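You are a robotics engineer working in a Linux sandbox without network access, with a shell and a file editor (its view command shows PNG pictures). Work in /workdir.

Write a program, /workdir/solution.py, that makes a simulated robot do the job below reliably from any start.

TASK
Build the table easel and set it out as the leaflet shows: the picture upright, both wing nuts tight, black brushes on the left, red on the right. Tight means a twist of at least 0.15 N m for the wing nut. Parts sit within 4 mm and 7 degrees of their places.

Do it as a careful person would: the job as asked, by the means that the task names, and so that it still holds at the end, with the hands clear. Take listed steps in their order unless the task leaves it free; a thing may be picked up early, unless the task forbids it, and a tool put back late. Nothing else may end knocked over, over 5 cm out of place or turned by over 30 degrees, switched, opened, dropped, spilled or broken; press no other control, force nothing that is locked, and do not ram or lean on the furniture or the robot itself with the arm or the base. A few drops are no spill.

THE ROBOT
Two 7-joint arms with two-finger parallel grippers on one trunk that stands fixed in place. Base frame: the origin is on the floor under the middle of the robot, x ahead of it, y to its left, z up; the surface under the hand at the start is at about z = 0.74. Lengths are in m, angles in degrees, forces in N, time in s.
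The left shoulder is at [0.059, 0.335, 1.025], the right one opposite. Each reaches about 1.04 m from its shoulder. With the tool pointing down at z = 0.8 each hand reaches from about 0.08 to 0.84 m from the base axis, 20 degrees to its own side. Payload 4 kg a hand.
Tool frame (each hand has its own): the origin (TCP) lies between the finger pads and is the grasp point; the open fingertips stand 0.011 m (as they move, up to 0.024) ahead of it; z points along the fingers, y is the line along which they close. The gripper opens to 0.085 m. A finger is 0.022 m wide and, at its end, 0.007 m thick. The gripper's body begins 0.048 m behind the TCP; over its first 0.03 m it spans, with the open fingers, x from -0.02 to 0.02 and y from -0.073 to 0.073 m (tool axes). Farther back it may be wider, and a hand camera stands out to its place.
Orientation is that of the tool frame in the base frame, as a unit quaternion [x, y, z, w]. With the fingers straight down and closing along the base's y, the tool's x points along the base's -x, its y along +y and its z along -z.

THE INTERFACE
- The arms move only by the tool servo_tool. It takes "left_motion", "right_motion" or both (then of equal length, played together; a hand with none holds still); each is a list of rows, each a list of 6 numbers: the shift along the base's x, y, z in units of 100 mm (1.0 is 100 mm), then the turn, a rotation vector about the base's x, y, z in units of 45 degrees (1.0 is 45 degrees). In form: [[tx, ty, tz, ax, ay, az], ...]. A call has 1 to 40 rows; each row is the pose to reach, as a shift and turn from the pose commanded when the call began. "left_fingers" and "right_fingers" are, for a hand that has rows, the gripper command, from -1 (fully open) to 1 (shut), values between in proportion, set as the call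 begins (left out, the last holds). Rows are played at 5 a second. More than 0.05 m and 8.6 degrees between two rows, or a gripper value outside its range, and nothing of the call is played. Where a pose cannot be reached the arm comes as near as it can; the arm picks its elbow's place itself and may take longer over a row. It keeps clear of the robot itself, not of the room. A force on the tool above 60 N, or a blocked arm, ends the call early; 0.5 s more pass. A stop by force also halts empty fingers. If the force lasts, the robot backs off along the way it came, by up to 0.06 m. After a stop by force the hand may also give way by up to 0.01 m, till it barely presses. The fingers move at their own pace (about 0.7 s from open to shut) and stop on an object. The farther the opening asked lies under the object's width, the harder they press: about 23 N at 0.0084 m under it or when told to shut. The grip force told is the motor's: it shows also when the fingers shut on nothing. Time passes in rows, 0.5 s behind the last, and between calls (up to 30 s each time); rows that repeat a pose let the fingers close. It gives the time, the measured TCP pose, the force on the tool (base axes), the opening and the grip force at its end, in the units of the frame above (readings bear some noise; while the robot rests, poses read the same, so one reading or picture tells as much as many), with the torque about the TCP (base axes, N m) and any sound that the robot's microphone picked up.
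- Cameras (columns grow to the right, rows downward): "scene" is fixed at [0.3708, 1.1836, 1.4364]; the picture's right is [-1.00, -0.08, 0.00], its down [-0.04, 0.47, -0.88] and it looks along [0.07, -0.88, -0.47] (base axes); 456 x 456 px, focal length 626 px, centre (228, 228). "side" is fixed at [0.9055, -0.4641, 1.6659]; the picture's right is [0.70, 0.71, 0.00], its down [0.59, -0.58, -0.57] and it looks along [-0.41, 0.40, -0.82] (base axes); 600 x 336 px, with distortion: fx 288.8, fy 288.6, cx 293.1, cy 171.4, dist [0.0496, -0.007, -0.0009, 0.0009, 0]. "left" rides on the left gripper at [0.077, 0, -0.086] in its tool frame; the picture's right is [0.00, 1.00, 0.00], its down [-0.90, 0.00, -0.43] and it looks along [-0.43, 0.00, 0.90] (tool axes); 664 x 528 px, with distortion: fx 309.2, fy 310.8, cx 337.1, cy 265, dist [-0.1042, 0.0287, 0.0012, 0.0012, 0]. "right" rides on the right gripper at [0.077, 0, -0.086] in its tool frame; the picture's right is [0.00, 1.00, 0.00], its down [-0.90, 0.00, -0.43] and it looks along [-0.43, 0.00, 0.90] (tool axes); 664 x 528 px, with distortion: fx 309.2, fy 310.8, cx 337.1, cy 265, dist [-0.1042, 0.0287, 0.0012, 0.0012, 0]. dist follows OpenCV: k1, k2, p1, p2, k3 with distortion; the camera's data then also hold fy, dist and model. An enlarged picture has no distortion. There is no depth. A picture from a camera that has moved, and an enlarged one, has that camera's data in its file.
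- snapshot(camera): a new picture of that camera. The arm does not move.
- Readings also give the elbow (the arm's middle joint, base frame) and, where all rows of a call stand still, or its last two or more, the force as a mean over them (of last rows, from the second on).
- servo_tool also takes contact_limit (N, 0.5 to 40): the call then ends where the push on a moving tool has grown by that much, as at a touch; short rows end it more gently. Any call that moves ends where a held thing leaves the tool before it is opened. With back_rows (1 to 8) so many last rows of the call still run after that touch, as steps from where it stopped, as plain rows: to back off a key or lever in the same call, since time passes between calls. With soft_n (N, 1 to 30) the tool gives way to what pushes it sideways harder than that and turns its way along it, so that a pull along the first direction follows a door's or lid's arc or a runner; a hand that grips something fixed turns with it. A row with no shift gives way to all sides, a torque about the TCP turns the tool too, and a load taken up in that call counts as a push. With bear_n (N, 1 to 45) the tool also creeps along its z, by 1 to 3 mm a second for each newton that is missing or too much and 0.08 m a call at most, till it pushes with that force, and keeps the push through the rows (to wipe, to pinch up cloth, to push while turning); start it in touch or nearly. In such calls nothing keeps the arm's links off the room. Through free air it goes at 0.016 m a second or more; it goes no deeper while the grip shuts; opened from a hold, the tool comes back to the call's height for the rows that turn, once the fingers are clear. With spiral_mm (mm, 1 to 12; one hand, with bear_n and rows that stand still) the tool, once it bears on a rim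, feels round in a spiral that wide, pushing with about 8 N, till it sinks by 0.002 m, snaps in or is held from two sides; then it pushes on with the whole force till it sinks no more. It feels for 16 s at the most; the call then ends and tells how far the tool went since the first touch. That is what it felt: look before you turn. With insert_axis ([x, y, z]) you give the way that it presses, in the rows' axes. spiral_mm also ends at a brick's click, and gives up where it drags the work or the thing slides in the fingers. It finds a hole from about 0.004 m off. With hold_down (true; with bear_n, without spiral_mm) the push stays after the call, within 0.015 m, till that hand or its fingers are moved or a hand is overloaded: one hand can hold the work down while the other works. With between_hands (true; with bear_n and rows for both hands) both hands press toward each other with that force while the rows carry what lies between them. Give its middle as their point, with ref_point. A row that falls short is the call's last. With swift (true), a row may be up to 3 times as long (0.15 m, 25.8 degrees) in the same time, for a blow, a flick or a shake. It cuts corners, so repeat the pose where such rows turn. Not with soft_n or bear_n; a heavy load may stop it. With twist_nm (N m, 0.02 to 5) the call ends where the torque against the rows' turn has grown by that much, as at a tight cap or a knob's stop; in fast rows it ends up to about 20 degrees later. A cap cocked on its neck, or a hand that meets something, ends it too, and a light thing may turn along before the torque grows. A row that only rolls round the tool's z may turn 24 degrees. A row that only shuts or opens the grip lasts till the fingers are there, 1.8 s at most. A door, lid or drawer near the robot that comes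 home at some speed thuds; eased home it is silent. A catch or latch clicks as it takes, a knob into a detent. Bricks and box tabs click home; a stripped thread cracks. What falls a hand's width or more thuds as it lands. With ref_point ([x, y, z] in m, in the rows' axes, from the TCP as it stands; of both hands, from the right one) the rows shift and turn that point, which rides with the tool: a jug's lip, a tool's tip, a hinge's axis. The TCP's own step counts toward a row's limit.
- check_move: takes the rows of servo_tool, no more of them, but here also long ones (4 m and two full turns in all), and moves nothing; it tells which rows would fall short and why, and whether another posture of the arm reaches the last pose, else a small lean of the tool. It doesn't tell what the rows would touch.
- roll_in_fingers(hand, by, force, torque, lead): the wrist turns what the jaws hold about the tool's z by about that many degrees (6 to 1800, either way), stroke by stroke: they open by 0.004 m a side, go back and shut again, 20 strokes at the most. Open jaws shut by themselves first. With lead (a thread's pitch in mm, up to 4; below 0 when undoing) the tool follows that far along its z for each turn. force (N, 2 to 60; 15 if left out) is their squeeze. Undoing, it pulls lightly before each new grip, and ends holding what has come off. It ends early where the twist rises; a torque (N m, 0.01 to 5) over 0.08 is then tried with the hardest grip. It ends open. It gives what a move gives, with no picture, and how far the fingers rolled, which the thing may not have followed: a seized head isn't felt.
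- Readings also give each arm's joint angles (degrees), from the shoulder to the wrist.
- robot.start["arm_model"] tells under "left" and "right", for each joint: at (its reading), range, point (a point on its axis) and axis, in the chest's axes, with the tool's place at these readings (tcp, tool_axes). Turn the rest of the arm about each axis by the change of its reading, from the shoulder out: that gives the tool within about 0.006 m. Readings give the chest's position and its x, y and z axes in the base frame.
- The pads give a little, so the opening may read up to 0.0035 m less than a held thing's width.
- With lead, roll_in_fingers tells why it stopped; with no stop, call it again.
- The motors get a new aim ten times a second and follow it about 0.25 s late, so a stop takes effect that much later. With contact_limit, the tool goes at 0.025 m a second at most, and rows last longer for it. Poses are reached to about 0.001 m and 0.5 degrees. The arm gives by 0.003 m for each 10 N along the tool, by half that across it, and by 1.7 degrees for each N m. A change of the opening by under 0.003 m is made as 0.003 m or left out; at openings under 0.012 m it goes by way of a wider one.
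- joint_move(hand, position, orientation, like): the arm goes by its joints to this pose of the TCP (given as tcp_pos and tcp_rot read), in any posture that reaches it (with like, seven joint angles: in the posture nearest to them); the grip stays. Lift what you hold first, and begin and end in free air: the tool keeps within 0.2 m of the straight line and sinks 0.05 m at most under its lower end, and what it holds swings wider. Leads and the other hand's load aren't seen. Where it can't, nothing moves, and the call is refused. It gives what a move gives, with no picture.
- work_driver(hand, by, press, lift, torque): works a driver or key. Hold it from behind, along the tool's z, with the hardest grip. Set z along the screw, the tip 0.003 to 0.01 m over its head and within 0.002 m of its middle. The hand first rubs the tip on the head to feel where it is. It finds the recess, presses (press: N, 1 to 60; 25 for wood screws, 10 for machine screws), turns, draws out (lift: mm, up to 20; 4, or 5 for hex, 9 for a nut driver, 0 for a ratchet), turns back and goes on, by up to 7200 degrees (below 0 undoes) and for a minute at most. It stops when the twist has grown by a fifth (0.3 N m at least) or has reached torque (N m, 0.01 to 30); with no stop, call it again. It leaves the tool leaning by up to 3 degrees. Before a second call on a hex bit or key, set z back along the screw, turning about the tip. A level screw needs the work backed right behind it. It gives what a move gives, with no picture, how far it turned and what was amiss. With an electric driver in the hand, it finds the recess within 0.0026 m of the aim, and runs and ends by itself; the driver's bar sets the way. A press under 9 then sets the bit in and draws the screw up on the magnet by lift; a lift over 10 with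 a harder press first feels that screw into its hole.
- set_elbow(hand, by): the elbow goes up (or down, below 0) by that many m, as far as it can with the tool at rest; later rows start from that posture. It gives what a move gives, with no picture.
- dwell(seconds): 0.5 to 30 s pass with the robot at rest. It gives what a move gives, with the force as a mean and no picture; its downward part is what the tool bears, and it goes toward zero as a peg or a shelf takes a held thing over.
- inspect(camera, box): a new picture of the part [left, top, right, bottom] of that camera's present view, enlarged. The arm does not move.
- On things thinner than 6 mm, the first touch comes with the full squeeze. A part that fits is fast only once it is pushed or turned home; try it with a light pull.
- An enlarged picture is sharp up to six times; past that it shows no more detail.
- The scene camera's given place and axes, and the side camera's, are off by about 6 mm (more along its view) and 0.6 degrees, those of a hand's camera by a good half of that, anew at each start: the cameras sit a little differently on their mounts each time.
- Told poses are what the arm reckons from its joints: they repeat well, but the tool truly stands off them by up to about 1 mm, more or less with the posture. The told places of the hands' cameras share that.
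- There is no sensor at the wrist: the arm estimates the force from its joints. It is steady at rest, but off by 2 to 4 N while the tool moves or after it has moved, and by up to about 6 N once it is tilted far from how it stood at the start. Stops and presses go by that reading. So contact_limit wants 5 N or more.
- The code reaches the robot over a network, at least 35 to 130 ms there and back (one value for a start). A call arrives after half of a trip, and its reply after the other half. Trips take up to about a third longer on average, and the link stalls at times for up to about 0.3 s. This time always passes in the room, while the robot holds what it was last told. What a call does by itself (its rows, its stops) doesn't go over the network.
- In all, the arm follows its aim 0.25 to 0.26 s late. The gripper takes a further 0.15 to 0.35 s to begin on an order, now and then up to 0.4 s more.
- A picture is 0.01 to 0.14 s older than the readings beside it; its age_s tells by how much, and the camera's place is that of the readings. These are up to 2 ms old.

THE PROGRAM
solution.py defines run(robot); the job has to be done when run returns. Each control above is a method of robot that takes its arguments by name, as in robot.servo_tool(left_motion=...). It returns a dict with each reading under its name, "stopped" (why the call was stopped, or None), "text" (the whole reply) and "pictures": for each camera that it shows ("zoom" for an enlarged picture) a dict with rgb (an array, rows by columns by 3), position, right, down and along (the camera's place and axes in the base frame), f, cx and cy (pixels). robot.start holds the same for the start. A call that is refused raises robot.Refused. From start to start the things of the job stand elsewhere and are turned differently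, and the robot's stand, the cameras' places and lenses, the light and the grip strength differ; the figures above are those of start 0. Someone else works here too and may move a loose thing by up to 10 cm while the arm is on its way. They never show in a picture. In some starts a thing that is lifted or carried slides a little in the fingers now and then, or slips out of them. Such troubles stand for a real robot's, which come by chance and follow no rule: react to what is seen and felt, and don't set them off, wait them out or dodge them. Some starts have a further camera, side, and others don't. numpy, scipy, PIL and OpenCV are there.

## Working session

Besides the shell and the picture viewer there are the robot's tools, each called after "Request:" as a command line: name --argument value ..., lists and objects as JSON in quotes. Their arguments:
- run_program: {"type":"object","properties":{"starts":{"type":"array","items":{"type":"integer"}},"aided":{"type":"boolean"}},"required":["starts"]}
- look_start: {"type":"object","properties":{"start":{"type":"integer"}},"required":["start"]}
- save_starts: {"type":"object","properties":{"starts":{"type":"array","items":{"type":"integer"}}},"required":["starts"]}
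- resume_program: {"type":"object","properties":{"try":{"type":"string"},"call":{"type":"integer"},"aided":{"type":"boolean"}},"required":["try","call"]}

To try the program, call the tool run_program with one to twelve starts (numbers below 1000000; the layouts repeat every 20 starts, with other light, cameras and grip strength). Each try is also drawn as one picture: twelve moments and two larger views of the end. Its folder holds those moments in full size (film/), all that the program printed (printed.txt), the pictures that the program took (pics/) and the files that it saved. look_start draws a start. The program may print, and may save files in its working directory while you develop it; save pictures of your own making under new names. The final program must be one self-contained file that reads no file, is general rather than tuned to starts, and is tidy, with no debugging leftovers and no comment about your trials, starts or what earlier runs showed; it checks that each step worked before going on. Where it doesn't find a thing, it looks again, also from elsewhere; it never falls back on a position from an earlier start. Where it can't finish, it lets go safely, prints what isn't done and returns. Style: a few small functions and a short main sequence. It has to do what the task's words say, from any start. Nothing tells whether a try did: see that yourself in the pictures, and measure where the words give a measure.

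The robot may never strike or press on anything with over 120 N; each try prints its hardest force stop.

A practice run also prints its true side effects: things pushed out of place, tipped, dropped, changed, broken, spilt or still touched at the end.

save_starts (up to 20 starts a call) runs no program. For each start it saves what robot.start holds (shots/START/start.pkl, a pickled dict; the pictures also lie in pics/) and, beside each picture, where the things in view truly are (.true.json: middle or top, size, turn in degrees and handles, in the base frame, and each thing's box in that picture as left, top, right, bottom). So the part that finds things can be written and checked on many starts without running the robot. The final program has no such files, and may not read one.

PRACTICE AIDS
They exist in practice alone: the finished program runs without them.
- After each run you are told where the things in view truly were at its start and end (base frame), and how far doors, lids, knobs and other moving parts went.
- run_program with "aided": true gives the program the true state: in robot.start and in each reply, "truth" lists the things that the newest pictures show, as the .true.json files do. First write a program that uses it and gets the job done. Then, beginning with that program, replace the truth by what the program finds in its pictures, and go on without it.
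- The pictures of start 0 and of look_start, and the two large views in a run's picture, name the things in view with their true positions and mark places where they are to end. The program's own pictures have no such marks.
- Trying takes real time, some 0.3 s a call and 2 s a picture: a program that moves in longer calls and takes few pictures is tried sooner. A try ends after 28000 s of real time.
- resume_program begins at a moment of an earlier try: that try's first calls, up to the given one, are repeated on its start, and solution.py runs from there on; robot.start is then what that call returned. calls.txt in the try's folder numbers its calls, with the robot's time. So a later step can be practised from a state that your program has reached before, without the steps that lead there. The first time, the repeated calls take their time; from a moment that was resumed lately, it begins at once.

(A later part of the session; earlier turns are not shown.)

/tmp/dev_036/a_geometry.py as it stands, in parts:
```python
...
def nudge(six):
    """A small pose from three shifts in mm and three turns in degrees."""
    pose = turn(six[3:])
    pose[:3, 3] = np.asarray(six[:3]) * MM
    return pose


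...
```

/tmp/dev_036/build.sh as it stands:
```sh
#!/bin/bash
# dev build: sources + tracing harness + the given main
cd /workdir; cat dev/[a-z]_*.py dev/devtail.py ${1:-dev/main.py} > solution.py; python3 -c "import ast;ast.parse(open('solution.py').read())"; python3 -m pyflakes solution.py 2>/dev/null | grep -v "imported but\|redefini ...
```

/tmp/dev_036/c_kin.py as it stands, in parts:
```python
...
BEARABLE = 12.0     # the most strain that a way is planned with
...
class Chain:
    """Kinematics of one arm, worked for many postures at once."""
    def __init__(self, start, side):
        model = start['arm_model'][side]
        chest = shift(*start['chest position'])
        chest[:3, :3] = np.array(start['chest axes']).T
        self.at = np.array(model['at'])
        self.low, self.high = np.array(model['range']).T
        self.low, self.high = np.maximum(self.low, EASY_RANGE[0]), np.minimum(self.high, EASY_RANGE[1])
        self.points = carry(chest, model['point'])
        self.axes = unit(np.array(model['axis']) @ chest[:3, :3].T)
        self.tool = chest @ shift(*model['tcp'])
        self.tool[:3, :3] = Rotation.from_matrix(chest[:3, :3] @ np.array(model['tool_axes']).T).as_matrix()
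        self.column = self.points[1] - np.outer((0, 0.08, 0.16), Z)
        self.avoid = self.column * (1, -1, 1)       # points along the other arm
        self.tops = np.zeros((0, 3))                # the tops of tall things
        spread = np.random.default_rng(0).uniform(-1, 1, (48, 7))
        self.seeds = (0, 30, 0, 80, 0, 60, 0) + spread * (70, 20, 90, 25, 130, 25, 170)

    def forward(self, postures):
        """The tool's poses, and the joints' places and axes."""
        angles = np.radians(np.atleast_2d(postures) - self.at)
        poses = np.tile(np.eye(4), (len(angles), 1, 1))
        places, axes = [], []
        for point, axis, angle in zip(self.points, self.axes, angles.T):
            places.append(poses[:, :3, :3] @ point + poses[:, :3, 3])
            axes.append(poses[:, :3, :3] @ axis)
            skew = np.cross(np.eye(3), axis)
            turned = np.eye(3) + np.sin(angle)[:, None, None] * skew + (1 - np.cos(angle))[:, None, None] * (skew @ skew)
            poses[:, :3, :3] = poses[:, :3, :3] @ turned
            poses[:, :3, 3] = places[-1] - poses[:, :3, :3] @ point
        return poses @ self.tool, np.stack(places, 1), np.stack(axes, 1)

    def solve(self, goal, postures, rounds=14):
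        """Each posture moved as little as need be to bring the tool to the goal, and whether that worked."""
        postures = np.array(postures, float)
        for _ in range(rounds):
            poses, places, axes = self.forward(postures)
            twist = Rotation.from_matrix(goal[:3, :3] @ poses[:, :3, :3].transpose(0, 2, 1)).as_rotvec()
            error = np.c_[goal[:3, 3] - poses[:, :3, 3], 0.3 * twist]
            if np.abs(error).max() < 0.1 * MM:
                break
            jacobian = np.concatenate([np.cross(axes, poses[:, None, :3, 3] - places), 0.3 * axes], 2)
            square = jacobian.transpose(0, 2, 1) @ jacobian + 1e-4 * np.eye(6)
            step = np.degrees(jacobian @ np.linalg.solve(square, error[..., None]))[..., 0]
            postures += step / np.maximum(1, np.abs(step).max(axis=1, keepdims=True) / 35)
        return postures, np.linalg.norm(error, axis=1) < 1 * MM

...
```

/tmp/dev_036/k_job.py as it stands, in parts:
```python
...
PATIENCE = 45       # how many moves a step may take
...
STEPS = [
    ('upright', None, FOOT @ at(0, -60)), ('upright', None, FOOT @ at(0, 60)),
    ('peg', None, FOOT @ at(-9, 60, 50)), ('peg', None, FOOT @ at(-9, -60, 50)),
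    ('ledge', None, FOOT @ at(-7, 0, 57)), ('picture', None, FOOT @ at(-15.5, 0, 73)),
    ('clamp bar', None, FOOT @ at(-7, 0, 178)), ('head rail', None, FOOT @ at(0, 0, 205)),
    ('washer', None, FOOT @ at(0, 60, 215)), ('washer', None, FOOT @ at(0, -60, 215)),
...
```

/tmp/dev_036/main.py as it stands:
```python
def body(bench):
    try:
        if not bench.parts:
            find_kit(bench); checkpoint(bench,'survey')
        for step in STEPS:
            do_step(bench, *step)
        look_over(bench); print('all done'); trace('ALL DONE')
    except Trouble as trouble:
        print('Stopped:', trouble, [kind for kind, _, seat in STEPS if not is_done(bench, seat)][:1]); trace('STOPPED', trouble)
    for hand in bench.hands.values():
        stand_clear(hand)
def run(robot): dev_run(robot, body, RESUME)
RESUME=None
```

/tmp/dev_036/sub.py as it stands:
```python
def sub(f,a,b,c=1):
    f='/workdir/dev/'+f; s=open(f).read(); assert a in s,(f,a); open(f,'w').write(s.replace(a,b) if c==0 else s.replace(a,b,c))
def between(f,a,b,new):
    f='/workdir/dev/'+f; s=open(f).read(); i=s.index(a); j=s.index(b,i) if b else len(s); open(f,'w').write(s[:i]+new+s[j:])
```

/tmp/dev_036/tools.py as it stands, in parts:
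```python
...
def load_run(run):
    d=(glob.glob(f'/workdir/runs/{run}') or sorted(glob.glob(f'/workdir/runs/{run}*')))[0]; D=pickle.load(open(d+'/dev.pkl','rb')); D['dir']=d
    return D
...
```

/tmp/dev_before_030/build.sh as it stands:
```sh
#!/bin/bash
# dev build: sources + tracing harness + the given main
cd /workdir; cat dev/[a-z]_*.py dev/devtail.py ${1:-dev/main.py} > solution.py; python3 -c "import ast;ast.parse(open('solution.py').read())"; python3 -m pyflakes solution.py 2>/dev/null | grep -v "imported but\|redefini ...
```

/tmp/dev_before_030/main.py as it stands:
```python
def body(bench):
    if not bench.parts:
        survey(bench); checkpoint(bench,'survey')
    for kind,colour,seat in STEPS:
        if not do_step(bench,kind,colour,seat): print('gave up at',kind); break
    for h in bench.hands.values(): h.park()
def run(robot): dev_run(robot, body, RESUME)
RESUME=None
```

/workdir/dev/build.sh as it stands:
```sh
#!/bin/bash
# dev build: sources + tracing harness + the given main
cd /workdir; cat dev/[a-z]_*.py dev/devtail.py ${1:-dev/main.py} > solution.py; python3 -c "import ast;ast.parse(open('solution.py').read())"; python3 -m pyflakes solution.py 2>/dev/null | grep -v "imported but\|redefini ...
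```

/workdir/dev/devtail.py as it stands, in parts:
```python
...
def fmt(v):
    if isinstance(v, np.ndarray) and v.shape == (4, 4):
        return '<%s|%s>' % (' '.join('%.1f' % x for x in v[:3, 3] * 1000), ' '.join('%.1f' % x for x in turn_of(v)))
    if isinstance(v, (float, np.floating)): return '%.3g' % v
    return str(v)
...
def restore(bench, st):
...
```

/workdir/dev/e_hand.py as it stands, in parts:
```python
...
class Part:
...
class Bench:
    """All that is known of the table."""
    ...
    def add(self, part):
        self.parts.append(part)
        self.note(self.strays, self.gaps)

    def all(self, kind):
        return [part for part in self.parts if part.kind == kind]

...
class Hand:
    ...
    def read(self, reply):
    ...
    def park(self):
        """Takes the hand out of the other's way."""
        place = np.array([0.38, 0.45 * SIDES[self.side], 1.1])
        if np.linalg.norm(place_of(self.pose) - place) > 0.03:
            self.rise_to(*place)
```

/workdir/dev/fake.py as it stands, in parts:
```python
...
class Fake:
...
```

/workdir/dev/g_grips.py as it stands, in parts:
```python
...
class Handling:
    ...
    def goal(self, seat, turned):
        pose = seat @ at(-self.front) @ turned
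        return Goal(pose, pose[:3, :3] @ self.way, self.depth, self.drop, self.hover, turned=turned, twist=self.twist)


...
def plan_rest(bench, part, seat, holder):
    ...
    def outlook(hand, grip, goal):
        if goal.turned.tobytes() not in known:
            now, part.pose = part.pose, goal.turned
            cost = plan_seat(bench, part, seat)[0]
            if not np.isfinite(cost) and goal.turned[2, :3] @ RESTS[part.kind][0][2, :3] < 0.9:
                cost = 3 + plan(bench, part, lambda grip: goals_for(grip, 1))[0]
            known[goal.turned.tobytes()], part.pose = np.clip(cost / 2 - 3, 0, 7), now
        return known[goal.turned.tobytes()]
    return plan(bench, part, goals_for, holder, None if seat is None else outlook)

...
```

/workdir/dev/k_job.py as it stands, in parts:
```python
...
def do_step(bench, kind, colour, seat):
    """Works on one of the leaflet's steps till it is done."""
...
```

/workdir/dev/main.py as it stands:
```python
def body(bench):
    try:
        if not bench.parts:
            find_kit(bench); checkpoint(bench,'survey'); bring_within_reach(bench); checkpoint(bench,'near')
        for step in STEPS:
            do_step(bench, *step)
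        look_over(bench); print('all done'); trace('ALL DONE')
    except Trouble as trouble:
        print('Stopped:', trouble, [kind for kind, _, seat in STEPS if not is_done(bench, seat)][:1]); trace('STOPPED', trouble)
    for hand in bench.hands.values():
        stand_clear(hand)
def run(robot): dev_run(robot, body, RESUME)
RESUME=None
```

```bash
cd /workdir; cat > dev/offstate.py <<'E'
# helper: offline continuation from a saved state
import sys; ARG=sys.argv[1:]; sys.argv=['x','lib']+[a for a in ARG if a=='-v']
exec(open('/workdir/dev/offsim.py').read())
_push=push
def push(b,p): OUT.append('PUSH'); return _push(b,p)
def from_state(run,k):
    global R
    D=load_run(run); R=Fake(int(run.split('start')[1])%20); b=Bench(R); st=dict(D['states'][k]); st['hands']={}; restore(b,st); b.parts+=b.lost; b.lost=[]
    for h in b.hands.values(): h.park()
    return b
def attempt(b,k,patience=10):
    global OUT,PATIENCE
    OUT=[]; LOG.clear(); t=time.time(); PATIENCE=patience
    try: do_step(b,*STEPS[k]); res='ok'
    except Trouble as e: res='FAIL '+str(e)
    print(res,'cpu %.0f'%(time.time()-t),' '.join(OUT),[str(l[2])[:30] for l in LOG if l[0]=='TROUBLE'][:2],flush=True)
E
cat > /tmp/p2.py <<'E'
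exec(open('/workdir/dev/offstate.py').read())
b=from_state('036_start86',820)
for p in b.all('clamp bar'): b.parts.remove(p)
b.add(Part('clamp bar',nudge([644.6,290.9,749.3,.9,21.6,-4.9]))); attempt(b,6)
ks=sorted(load_run('036_start80')['states']); k=min(k for k in ks if k>=1061); b=from_state('036_start80',k); print(k,fmt(b.all('palette')[0].pose)); attempt(b,12)
E
timeout 550 python3 /tmp/p2.py -v 2>&1 | cut -c1-170 | head -40
```

```text
   plan clamp bar inf 0
   plan clamp bar inf 0
   plan clamp bar inf 0
   plan clamp bar inf 0
   plan clamp bar inf 0
   plan clamp bar 15.2 20 left <-0.0 32.9 28.9|-110.4 -110.4 -29.6> <721.8 350.2 743.7|-14.1 0.0 179.4>
   plan clamp bar 5.62 10 left <0.0 3.5 26.3|110.4 -110.4 29.6> <0.0 0.0 0.0|0.0 0.0 0.0>
ok cpu 13 cla l15.2 cla l5.6 []
1067 <605.2 -224.8 747.7|-2.9 -0.7 -0.5>
   plan palette inf 0
   plan palette inf 0
   plan palette inf 0
   plan palette inf 0
   plan push 7.9 right None <607.2 -224.4 795.0|0.0 160.0 0.0> <575.2 -224.5 747.7|-2.9 -0.7 -0.5>
   TROUBLE palette the palette is not where it was
   plan palette 1.91 2 right <0.0 -4.7 26.5|-119.3 -119.3 -15.7> <0.0 0.0 0.0|0.0 0.0 0.0>
ok cpu 11 PUSH pal r1.9 ['the palette is not where it wa']
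```

```bash
cd /workdir; (timeout 500 python3 dev/droptest.py 100 30 nut 2>&1 | cut -c1-190 > /tmp/d1.txt) & (for s in 8 18 24 71 57 15 17 20 36; do timeout 100 python3 dev/droptest.py $s 1 2>&1 | cut -c1-190; done > /tmp/d2.txt) ; wait; cat /tmp/d1.txt /tmp/d2.txt | sed 's/<[^>]*|/</; s/the [a-z]* is not where it wa/LOST/g'
```

```text
100 L15 nut rest 1 w 0.0 <58.5 75.5 -58.5> ok cpu 13 nut r5.1 nut r1.4 fork r0 fork r0 []
101 L6 nut rest 0 w 0.5 <0.0 0.0 11.1> ok cpu 3 nut r2.5 fork r8 fork r8 []
102 L8 nut rest 3 w 0.0 <16.3 91.8 -45.3> ok cpu 181 nut r10.9 nut r5.3 nut l3.3 fork l4 fork l4 []
103 L11 nut rest 3 w 1.0 <74.4 76.3 -95.2> ok cpu 241 nut l22.2 nut l5.0 nut l2.4 fork l8 fork l8 ['there is no room for the hand']
8 L14 clamp bar rest 2 w 0.0 <2.5 -90.0 2.5> ok cpu 8 cla l4.4 cla l4.4 []
18 L17 head rail rest 1 w 0.0 <-15.2 89.2 17.0> ok cpu 16 hea l4.9 hea l2.4 []
24 L7 clamp bar rest 1 w 0.5 <2.0 90.0 -2.0> ok cpu 11 cla l4.7 cla l4.5 []
71 L19 ledge rest 2 w 0.0 <11.2 -89.5 11.2> ok cpu 49 led l12.9 led l8.6 led l10.8 []
57 L1 palette rest 1 w 1.0 <-5.0 89.9 5.0> ok cpu 15 PUSH pal r4.7 pal r1.7 ['LOST']
15 L18 pot rest 1 w 0.5 <-41.1 83.0 41.1> ok cpu 30 PUSH pot r10.0 pot r5.0 ['LOSTs']
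17 L14 brush rest 0 w 0.0 <30.2 80.5 118.3> ok cpu 11 PUSH bru r6.5 ['LOSTs']
20 L17 picture rest 1 w 0.0 <6.1 89.8 -6.1> FAIL LOSTs cpu 22 PUSH PUSH PUSH PUSH PUSH ['LOST', 'the picture is not wher
36 L7 peg rest 0 w 0.0 <-0.0 -0.0 -151.7> ok cpu 4 peg r7.6 hold left1.7+6 []
```

```bash
cd /workdir; sed -i "s/^b,n,k,p/ONLY=['nut']; b,n,k,p/" /tmp/pr.py; S=102 timeout 570 python3 /tmp/pr.py 2>&1 | grep -v "^$" | cut -c1-110 | sed 's/.workdir.dev.//' | head -24
```

```text
['nut r10.9', 'nut r5.3', 'nut l3.3', 'fork l4', 'fork l4']
         302269686 function calls (302269559 primitive calls) in 260.563 seconds
   Ordered by: cumulative time
   List reduced from 397 to 22 due to restriction <22>
   ncalls  tottime  percall  cumtime  percall filename:lineno(function)
        1    0.000    0.000  260.562  260.562 k_job.py:154(do_step)
        4    0.000    0.000  260.562   65.140 k_job.py:112(advance)
        3    0.000    0.000  258.521   86.174 k_job.py:89(move_part)
    90/11    0.365    0.004  250.919   22.811 g_grips.py:335(plan)
        2    0.000    0.000  245.835  122.917 k_job.py:74(set_aside)
        2    0.117    0.058  243.826  121.913 g_grips.py:257(plan_rest)
       77    0.034    0.000  228.736    2.971 g_grips.py:261(outlook)
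     5670    0.182    0.000  175.207    0.031 c_kin.py:99(postures_for)
     5702    0.012    0.000  175.091    0.031 c_kin.py:109(effort)
    46855   14.482    0.000  140.654    0.003 c_kin.py:44(solve)
     6048    0.962    0.000  119.006    0.020 c_kin.py:82(track)
   249298   45.124    0.000  118.109    0.000 c_kin.py:30(forward)
    77149    1.044    0.000   49.052    0.001 g_grips.py:138(crowding)
       90    0.314    0.003   48.819    0.542 g_grips.py:158(ways_to_take)
       51    0.002    0.000   47.222    0.926 g_grips.py:199(plan_seat)
    40934    1.327    0.000   33.291    0.001 c_kin.py:71(strain)
   194600   12.146    0.000   33.161    0.000 a_geometry.py:227(clearance)
```

```bash
cd /workdir; cat > /tmp/e5.py <<'E'
exec(open('/workdir/dev/sub.py').read())
between('c_kin.py',"        angles = np.radians(np.atleast_2d(postures) - self.at)","    def solve",'''        angles = np.radians(np.atleast_2d(postures) - self.at).T[:, :, None, None]
        twists = self.twists[:, None]
        steps = np.eye(4) + np.sin(angles) * twists + (1 - np.cos(angles)) * (twists @ twists)
        poses = np.stack(list(itertools.accumulate(steps, np.matmul)), 1)
        places, axes = ((poses[..., :3, :3] @ values[..., None])[..., 0] for values in (self.points, self.axes))
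        return poses[:, -1] @ self.tool, places + poses[..., :3, 3], axes

''')
sub('c_kin.py',"""        self.tool = chest @ shift""","""        self.twists = np.zeros((7, 4, 4))
        self.twists[:, :3, :3] = np.cross(np.eye(3), self.axes[:, None])
        self.twists[:, :3, 3] = np.cross(self.points, self.axes)
        self.tool = chest @ shift""")
sub('g_grips.py',"""        if goal.turned.tobytes() not in known:
""","""        if goal.turned.tobytes() not in known and len(known) < 20:
""")
sub('g_grips.py',"        return known[goal.turned.tobytes()]\n","        return known.get(goal.turned.tobytes(), 7)\n")
E
python3 - <<'E'
exec(open('/workdir/dev/tools.py').read())
S=pickle.load(open('/workdir/shots/0/start.pkl','rb')); c=Chain(S,'left'); t=time.time()
for i in range(2000): o=c.forward(c.seeds)
print(time.time()-t); pickle.dump(o,open('/tmp/o.pkl','wb'))
E
python3 /tmp/e5.py; python3 - <<'E'
exec(open('/workdir/dev/tools.py').read())
S=pickle.load(open('/workdir/shots/0/start.pkl','rb')); c=Chain(S,'left'); t=time.time()
for i in range(2000): o=c.forward(c.seeds)
print(time.time()-t,[abs(a-b).max() for a,b in zip(o,pickle.load(open('/tmp/o.pkl','rb')))])
E
(timeout 500 python3 dev/droptest.py 102 14 nut 2>&1 | cut -c1-190 > /tmp/d1.txt) & (timeout 500 python3 dev/droptest.py 116 14 nut 2>&1 | cut -c1-190 > /tmp/d2.txt) ; wait; cat /tmp/d1.txt /tmp/d2.txt | sed 's/<[^>]*|/</; s/the [a-z]* is not where it wa/LOST/g'
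```

```text
0.6501479148864746
0.18337678909301758 [np.float64(8.881784197001252e-16), np.float64(8.881784197001252e-16), np.float64(2.220446049250313e-16)]
102 L8 nut rest 3 w 0.0 <16.3 91.8 -45.3> ok cpu 85 nut r11.0 nut r5.4 nut l3.3 fork l4 fork l4 []
103 L11 nut rest 3 w 1.0 <74.4 76.3 -95.2> ok cpu 98 nut l23.4 nut l5.0 nut l2.4 fork l8 fork l8 ['there is no room for the hand']
104 L14 nut rest 4 w 0.5 <-95.4 63.4 110.9> ok cpu 62 nut r13.9 nut l6.0 nut l1.9 fork l4 fork l4 []
105 L5 nut rest 3 w 0.0 <-65.8 65.2 41.0> ok cpu 11 nut r7.6 nut r2.9 fork r12 fork r12 []
106 L10 nut rest 4 w 0.0 <-15.0 91.8 44.0> ok cpu 15 nut r6.9 nut r5.5 fork l12 fork l12 []
107 L2 nut rest 5 w 0.0 <98.1 150.9 -0.0> ok cpu 28 nut r9.7 nut r5.0 nut r4.8 fork r24 fork r24 []
108 L0 nut rest 3 w 0.5 <-14.7 89.2 -15.2> ok cpu 45 nut r12.2 nut r5.4 nut r2.7 fork r16 fork r16 []
109 L11 nut rest 5 w 0.0 <-103.3 147.4 0.0> ok cpu 69 nut r10.9 nut r5.6 nut r1.9 fork r12 []
110 L11 nut rest 1 w 1.0 <114.0 24.4 -114.0> ok cpu 64 nut l12.4 nut l4.7 nut l1.6 fork l8 []
111 L9 nut rest 2 w 1.0 <55.7 113.8 -29.6> FAIL LOSTs cpu 13 PUSH PUSH PUSH PUSH PUSH ['LOSTs', 'LOSTs']
116 L4 nut rest 1 w 0.0 <-86.6 56.2 86.6> ok cpu 13 nut r5.2 nut r1.9 fork r4 fork r4 []
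117 L2 nut rest 1 w 1.0 <91.2 51.9 -91.2> FAIL LOSTs cpu 8 PUSH PUSH PUSH PUSH PUSH ['LOSTs', 'LOSTs']
118 L7 nut rest 0 w 0.0 <0.0 0.0 -44.4> ok cpu 2 nut r2.6 fork r12 []
119 L8 nut rest 1 w 0.5 <114.7 23.2 -114.7> ok cpu 12 nut r5.7 nut r2.7 fork r8 []
120 L6 nut rest 1 w 0.0 <-100.4 42.3 100.4> ok cpu 47 nut l11.2 nut r3.2 fork r8 fork r8 []
121 L5 nut rest 0 w 0.0 <0.0 0.0 151.0> ok cpu 8 nut r8.7 nut r2.7 fork r4 fork r4 []
122 L17 nut rest 0 w 0.0 <0.0 0.0 27.1> ok cpu 2 nut r4.2 fork l16 fork l16 []
123 L0 nut rest 2 w 0.0 <29.8 121.2 -15.8> ok cpu 9 nut r9.1 nut r2.3 fork r16 fork r16 []
124 L17 nut rest 2 w 0.0 <4.1 123.9 -2.2> ok cpu 10 nut r8.9 nut r2.5 fork r16 []
125 L9 nut rest 4 w 1.0 <-50.0 86.1 75.4> FAIL LOSTs cpu 13 PUSH PUSH PUSH PUSH PUSH ['LOSTs', 'LOSTs']
126 L6 nut rest 0 w 1.0 <0.0 0.0 173.0> FAIL LOSTs cpu 17 PUSH PUSH PUSH PUSH PUSH ['LOSTs', 'LOSTs']
127 L10 nut rest 2 w 0.0 <15.6 123.2 -8.3> ok cpu 9 nut r8.9 nut r2.0 fork r12 fork r12 []
128 L14 nut rest 5 w 0.0 <71.6 165.2 -0.0> ok cpu 55 nut r9.8 nut r5.3 nut r3.5 fork r12 []
129 L11 nut rest 0 w 0.0 <0.0 0.0 18.7> ok cpu 2 nut r1.6 fork r12 []
```

```bash
cd /workdir; grep -n "RESUME" dev/main.py; bash dev/build.sh; wc -l solution.py; pgrep -fa python | head
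```

```text
12:def run(robot): dev_run(robot, body, RESUME)
13:RESUME=None
2785 solution.py
```

```bash
cd /workdir; cat > /tmp/e6.py <<'E'
exec(open('/workdir/dev/sub.py').read())
between('k_job.py',"    for bearable, hand in itertools.product((BEARABLE, 2","def is_done",'''    for bearable, hand in itertools.product((BEARABLE, 2 * BEARABLE, np.inf), bench.hands.values()):
        hand.bearable = bearable
        try:
            with contextlib.suppress(Cramped):
                hand.park()
        finally:
            hand.bearable = BEARABLE


''')
E
python3 /tmp/e6.py; bash dev/build.sh; timeout 500 python3 dev/offsim.py 3 2>&1 | cut -c1-600
```

```text
3 cpu 98 sim 1157 swing 164 calls 777 pull [0. 0.] upr l1.9 upr l2.0 peg r7.1 hold left2.7-6 peg l7.4 hold right1.6-6 led l2.5 pic l0.5 cla l1.6 hea l2.0 was r1.1 was r1.4 nut r10.5 nut r5.4 nut l2.1 fork l8 fork l8 nut r5.1 nut r1.2 fork r4 fork r4 pal r1.4 pot r1.2 pot r0.9 bru r2.7 bru r3.4 bru r1.4 bru r0.8
```

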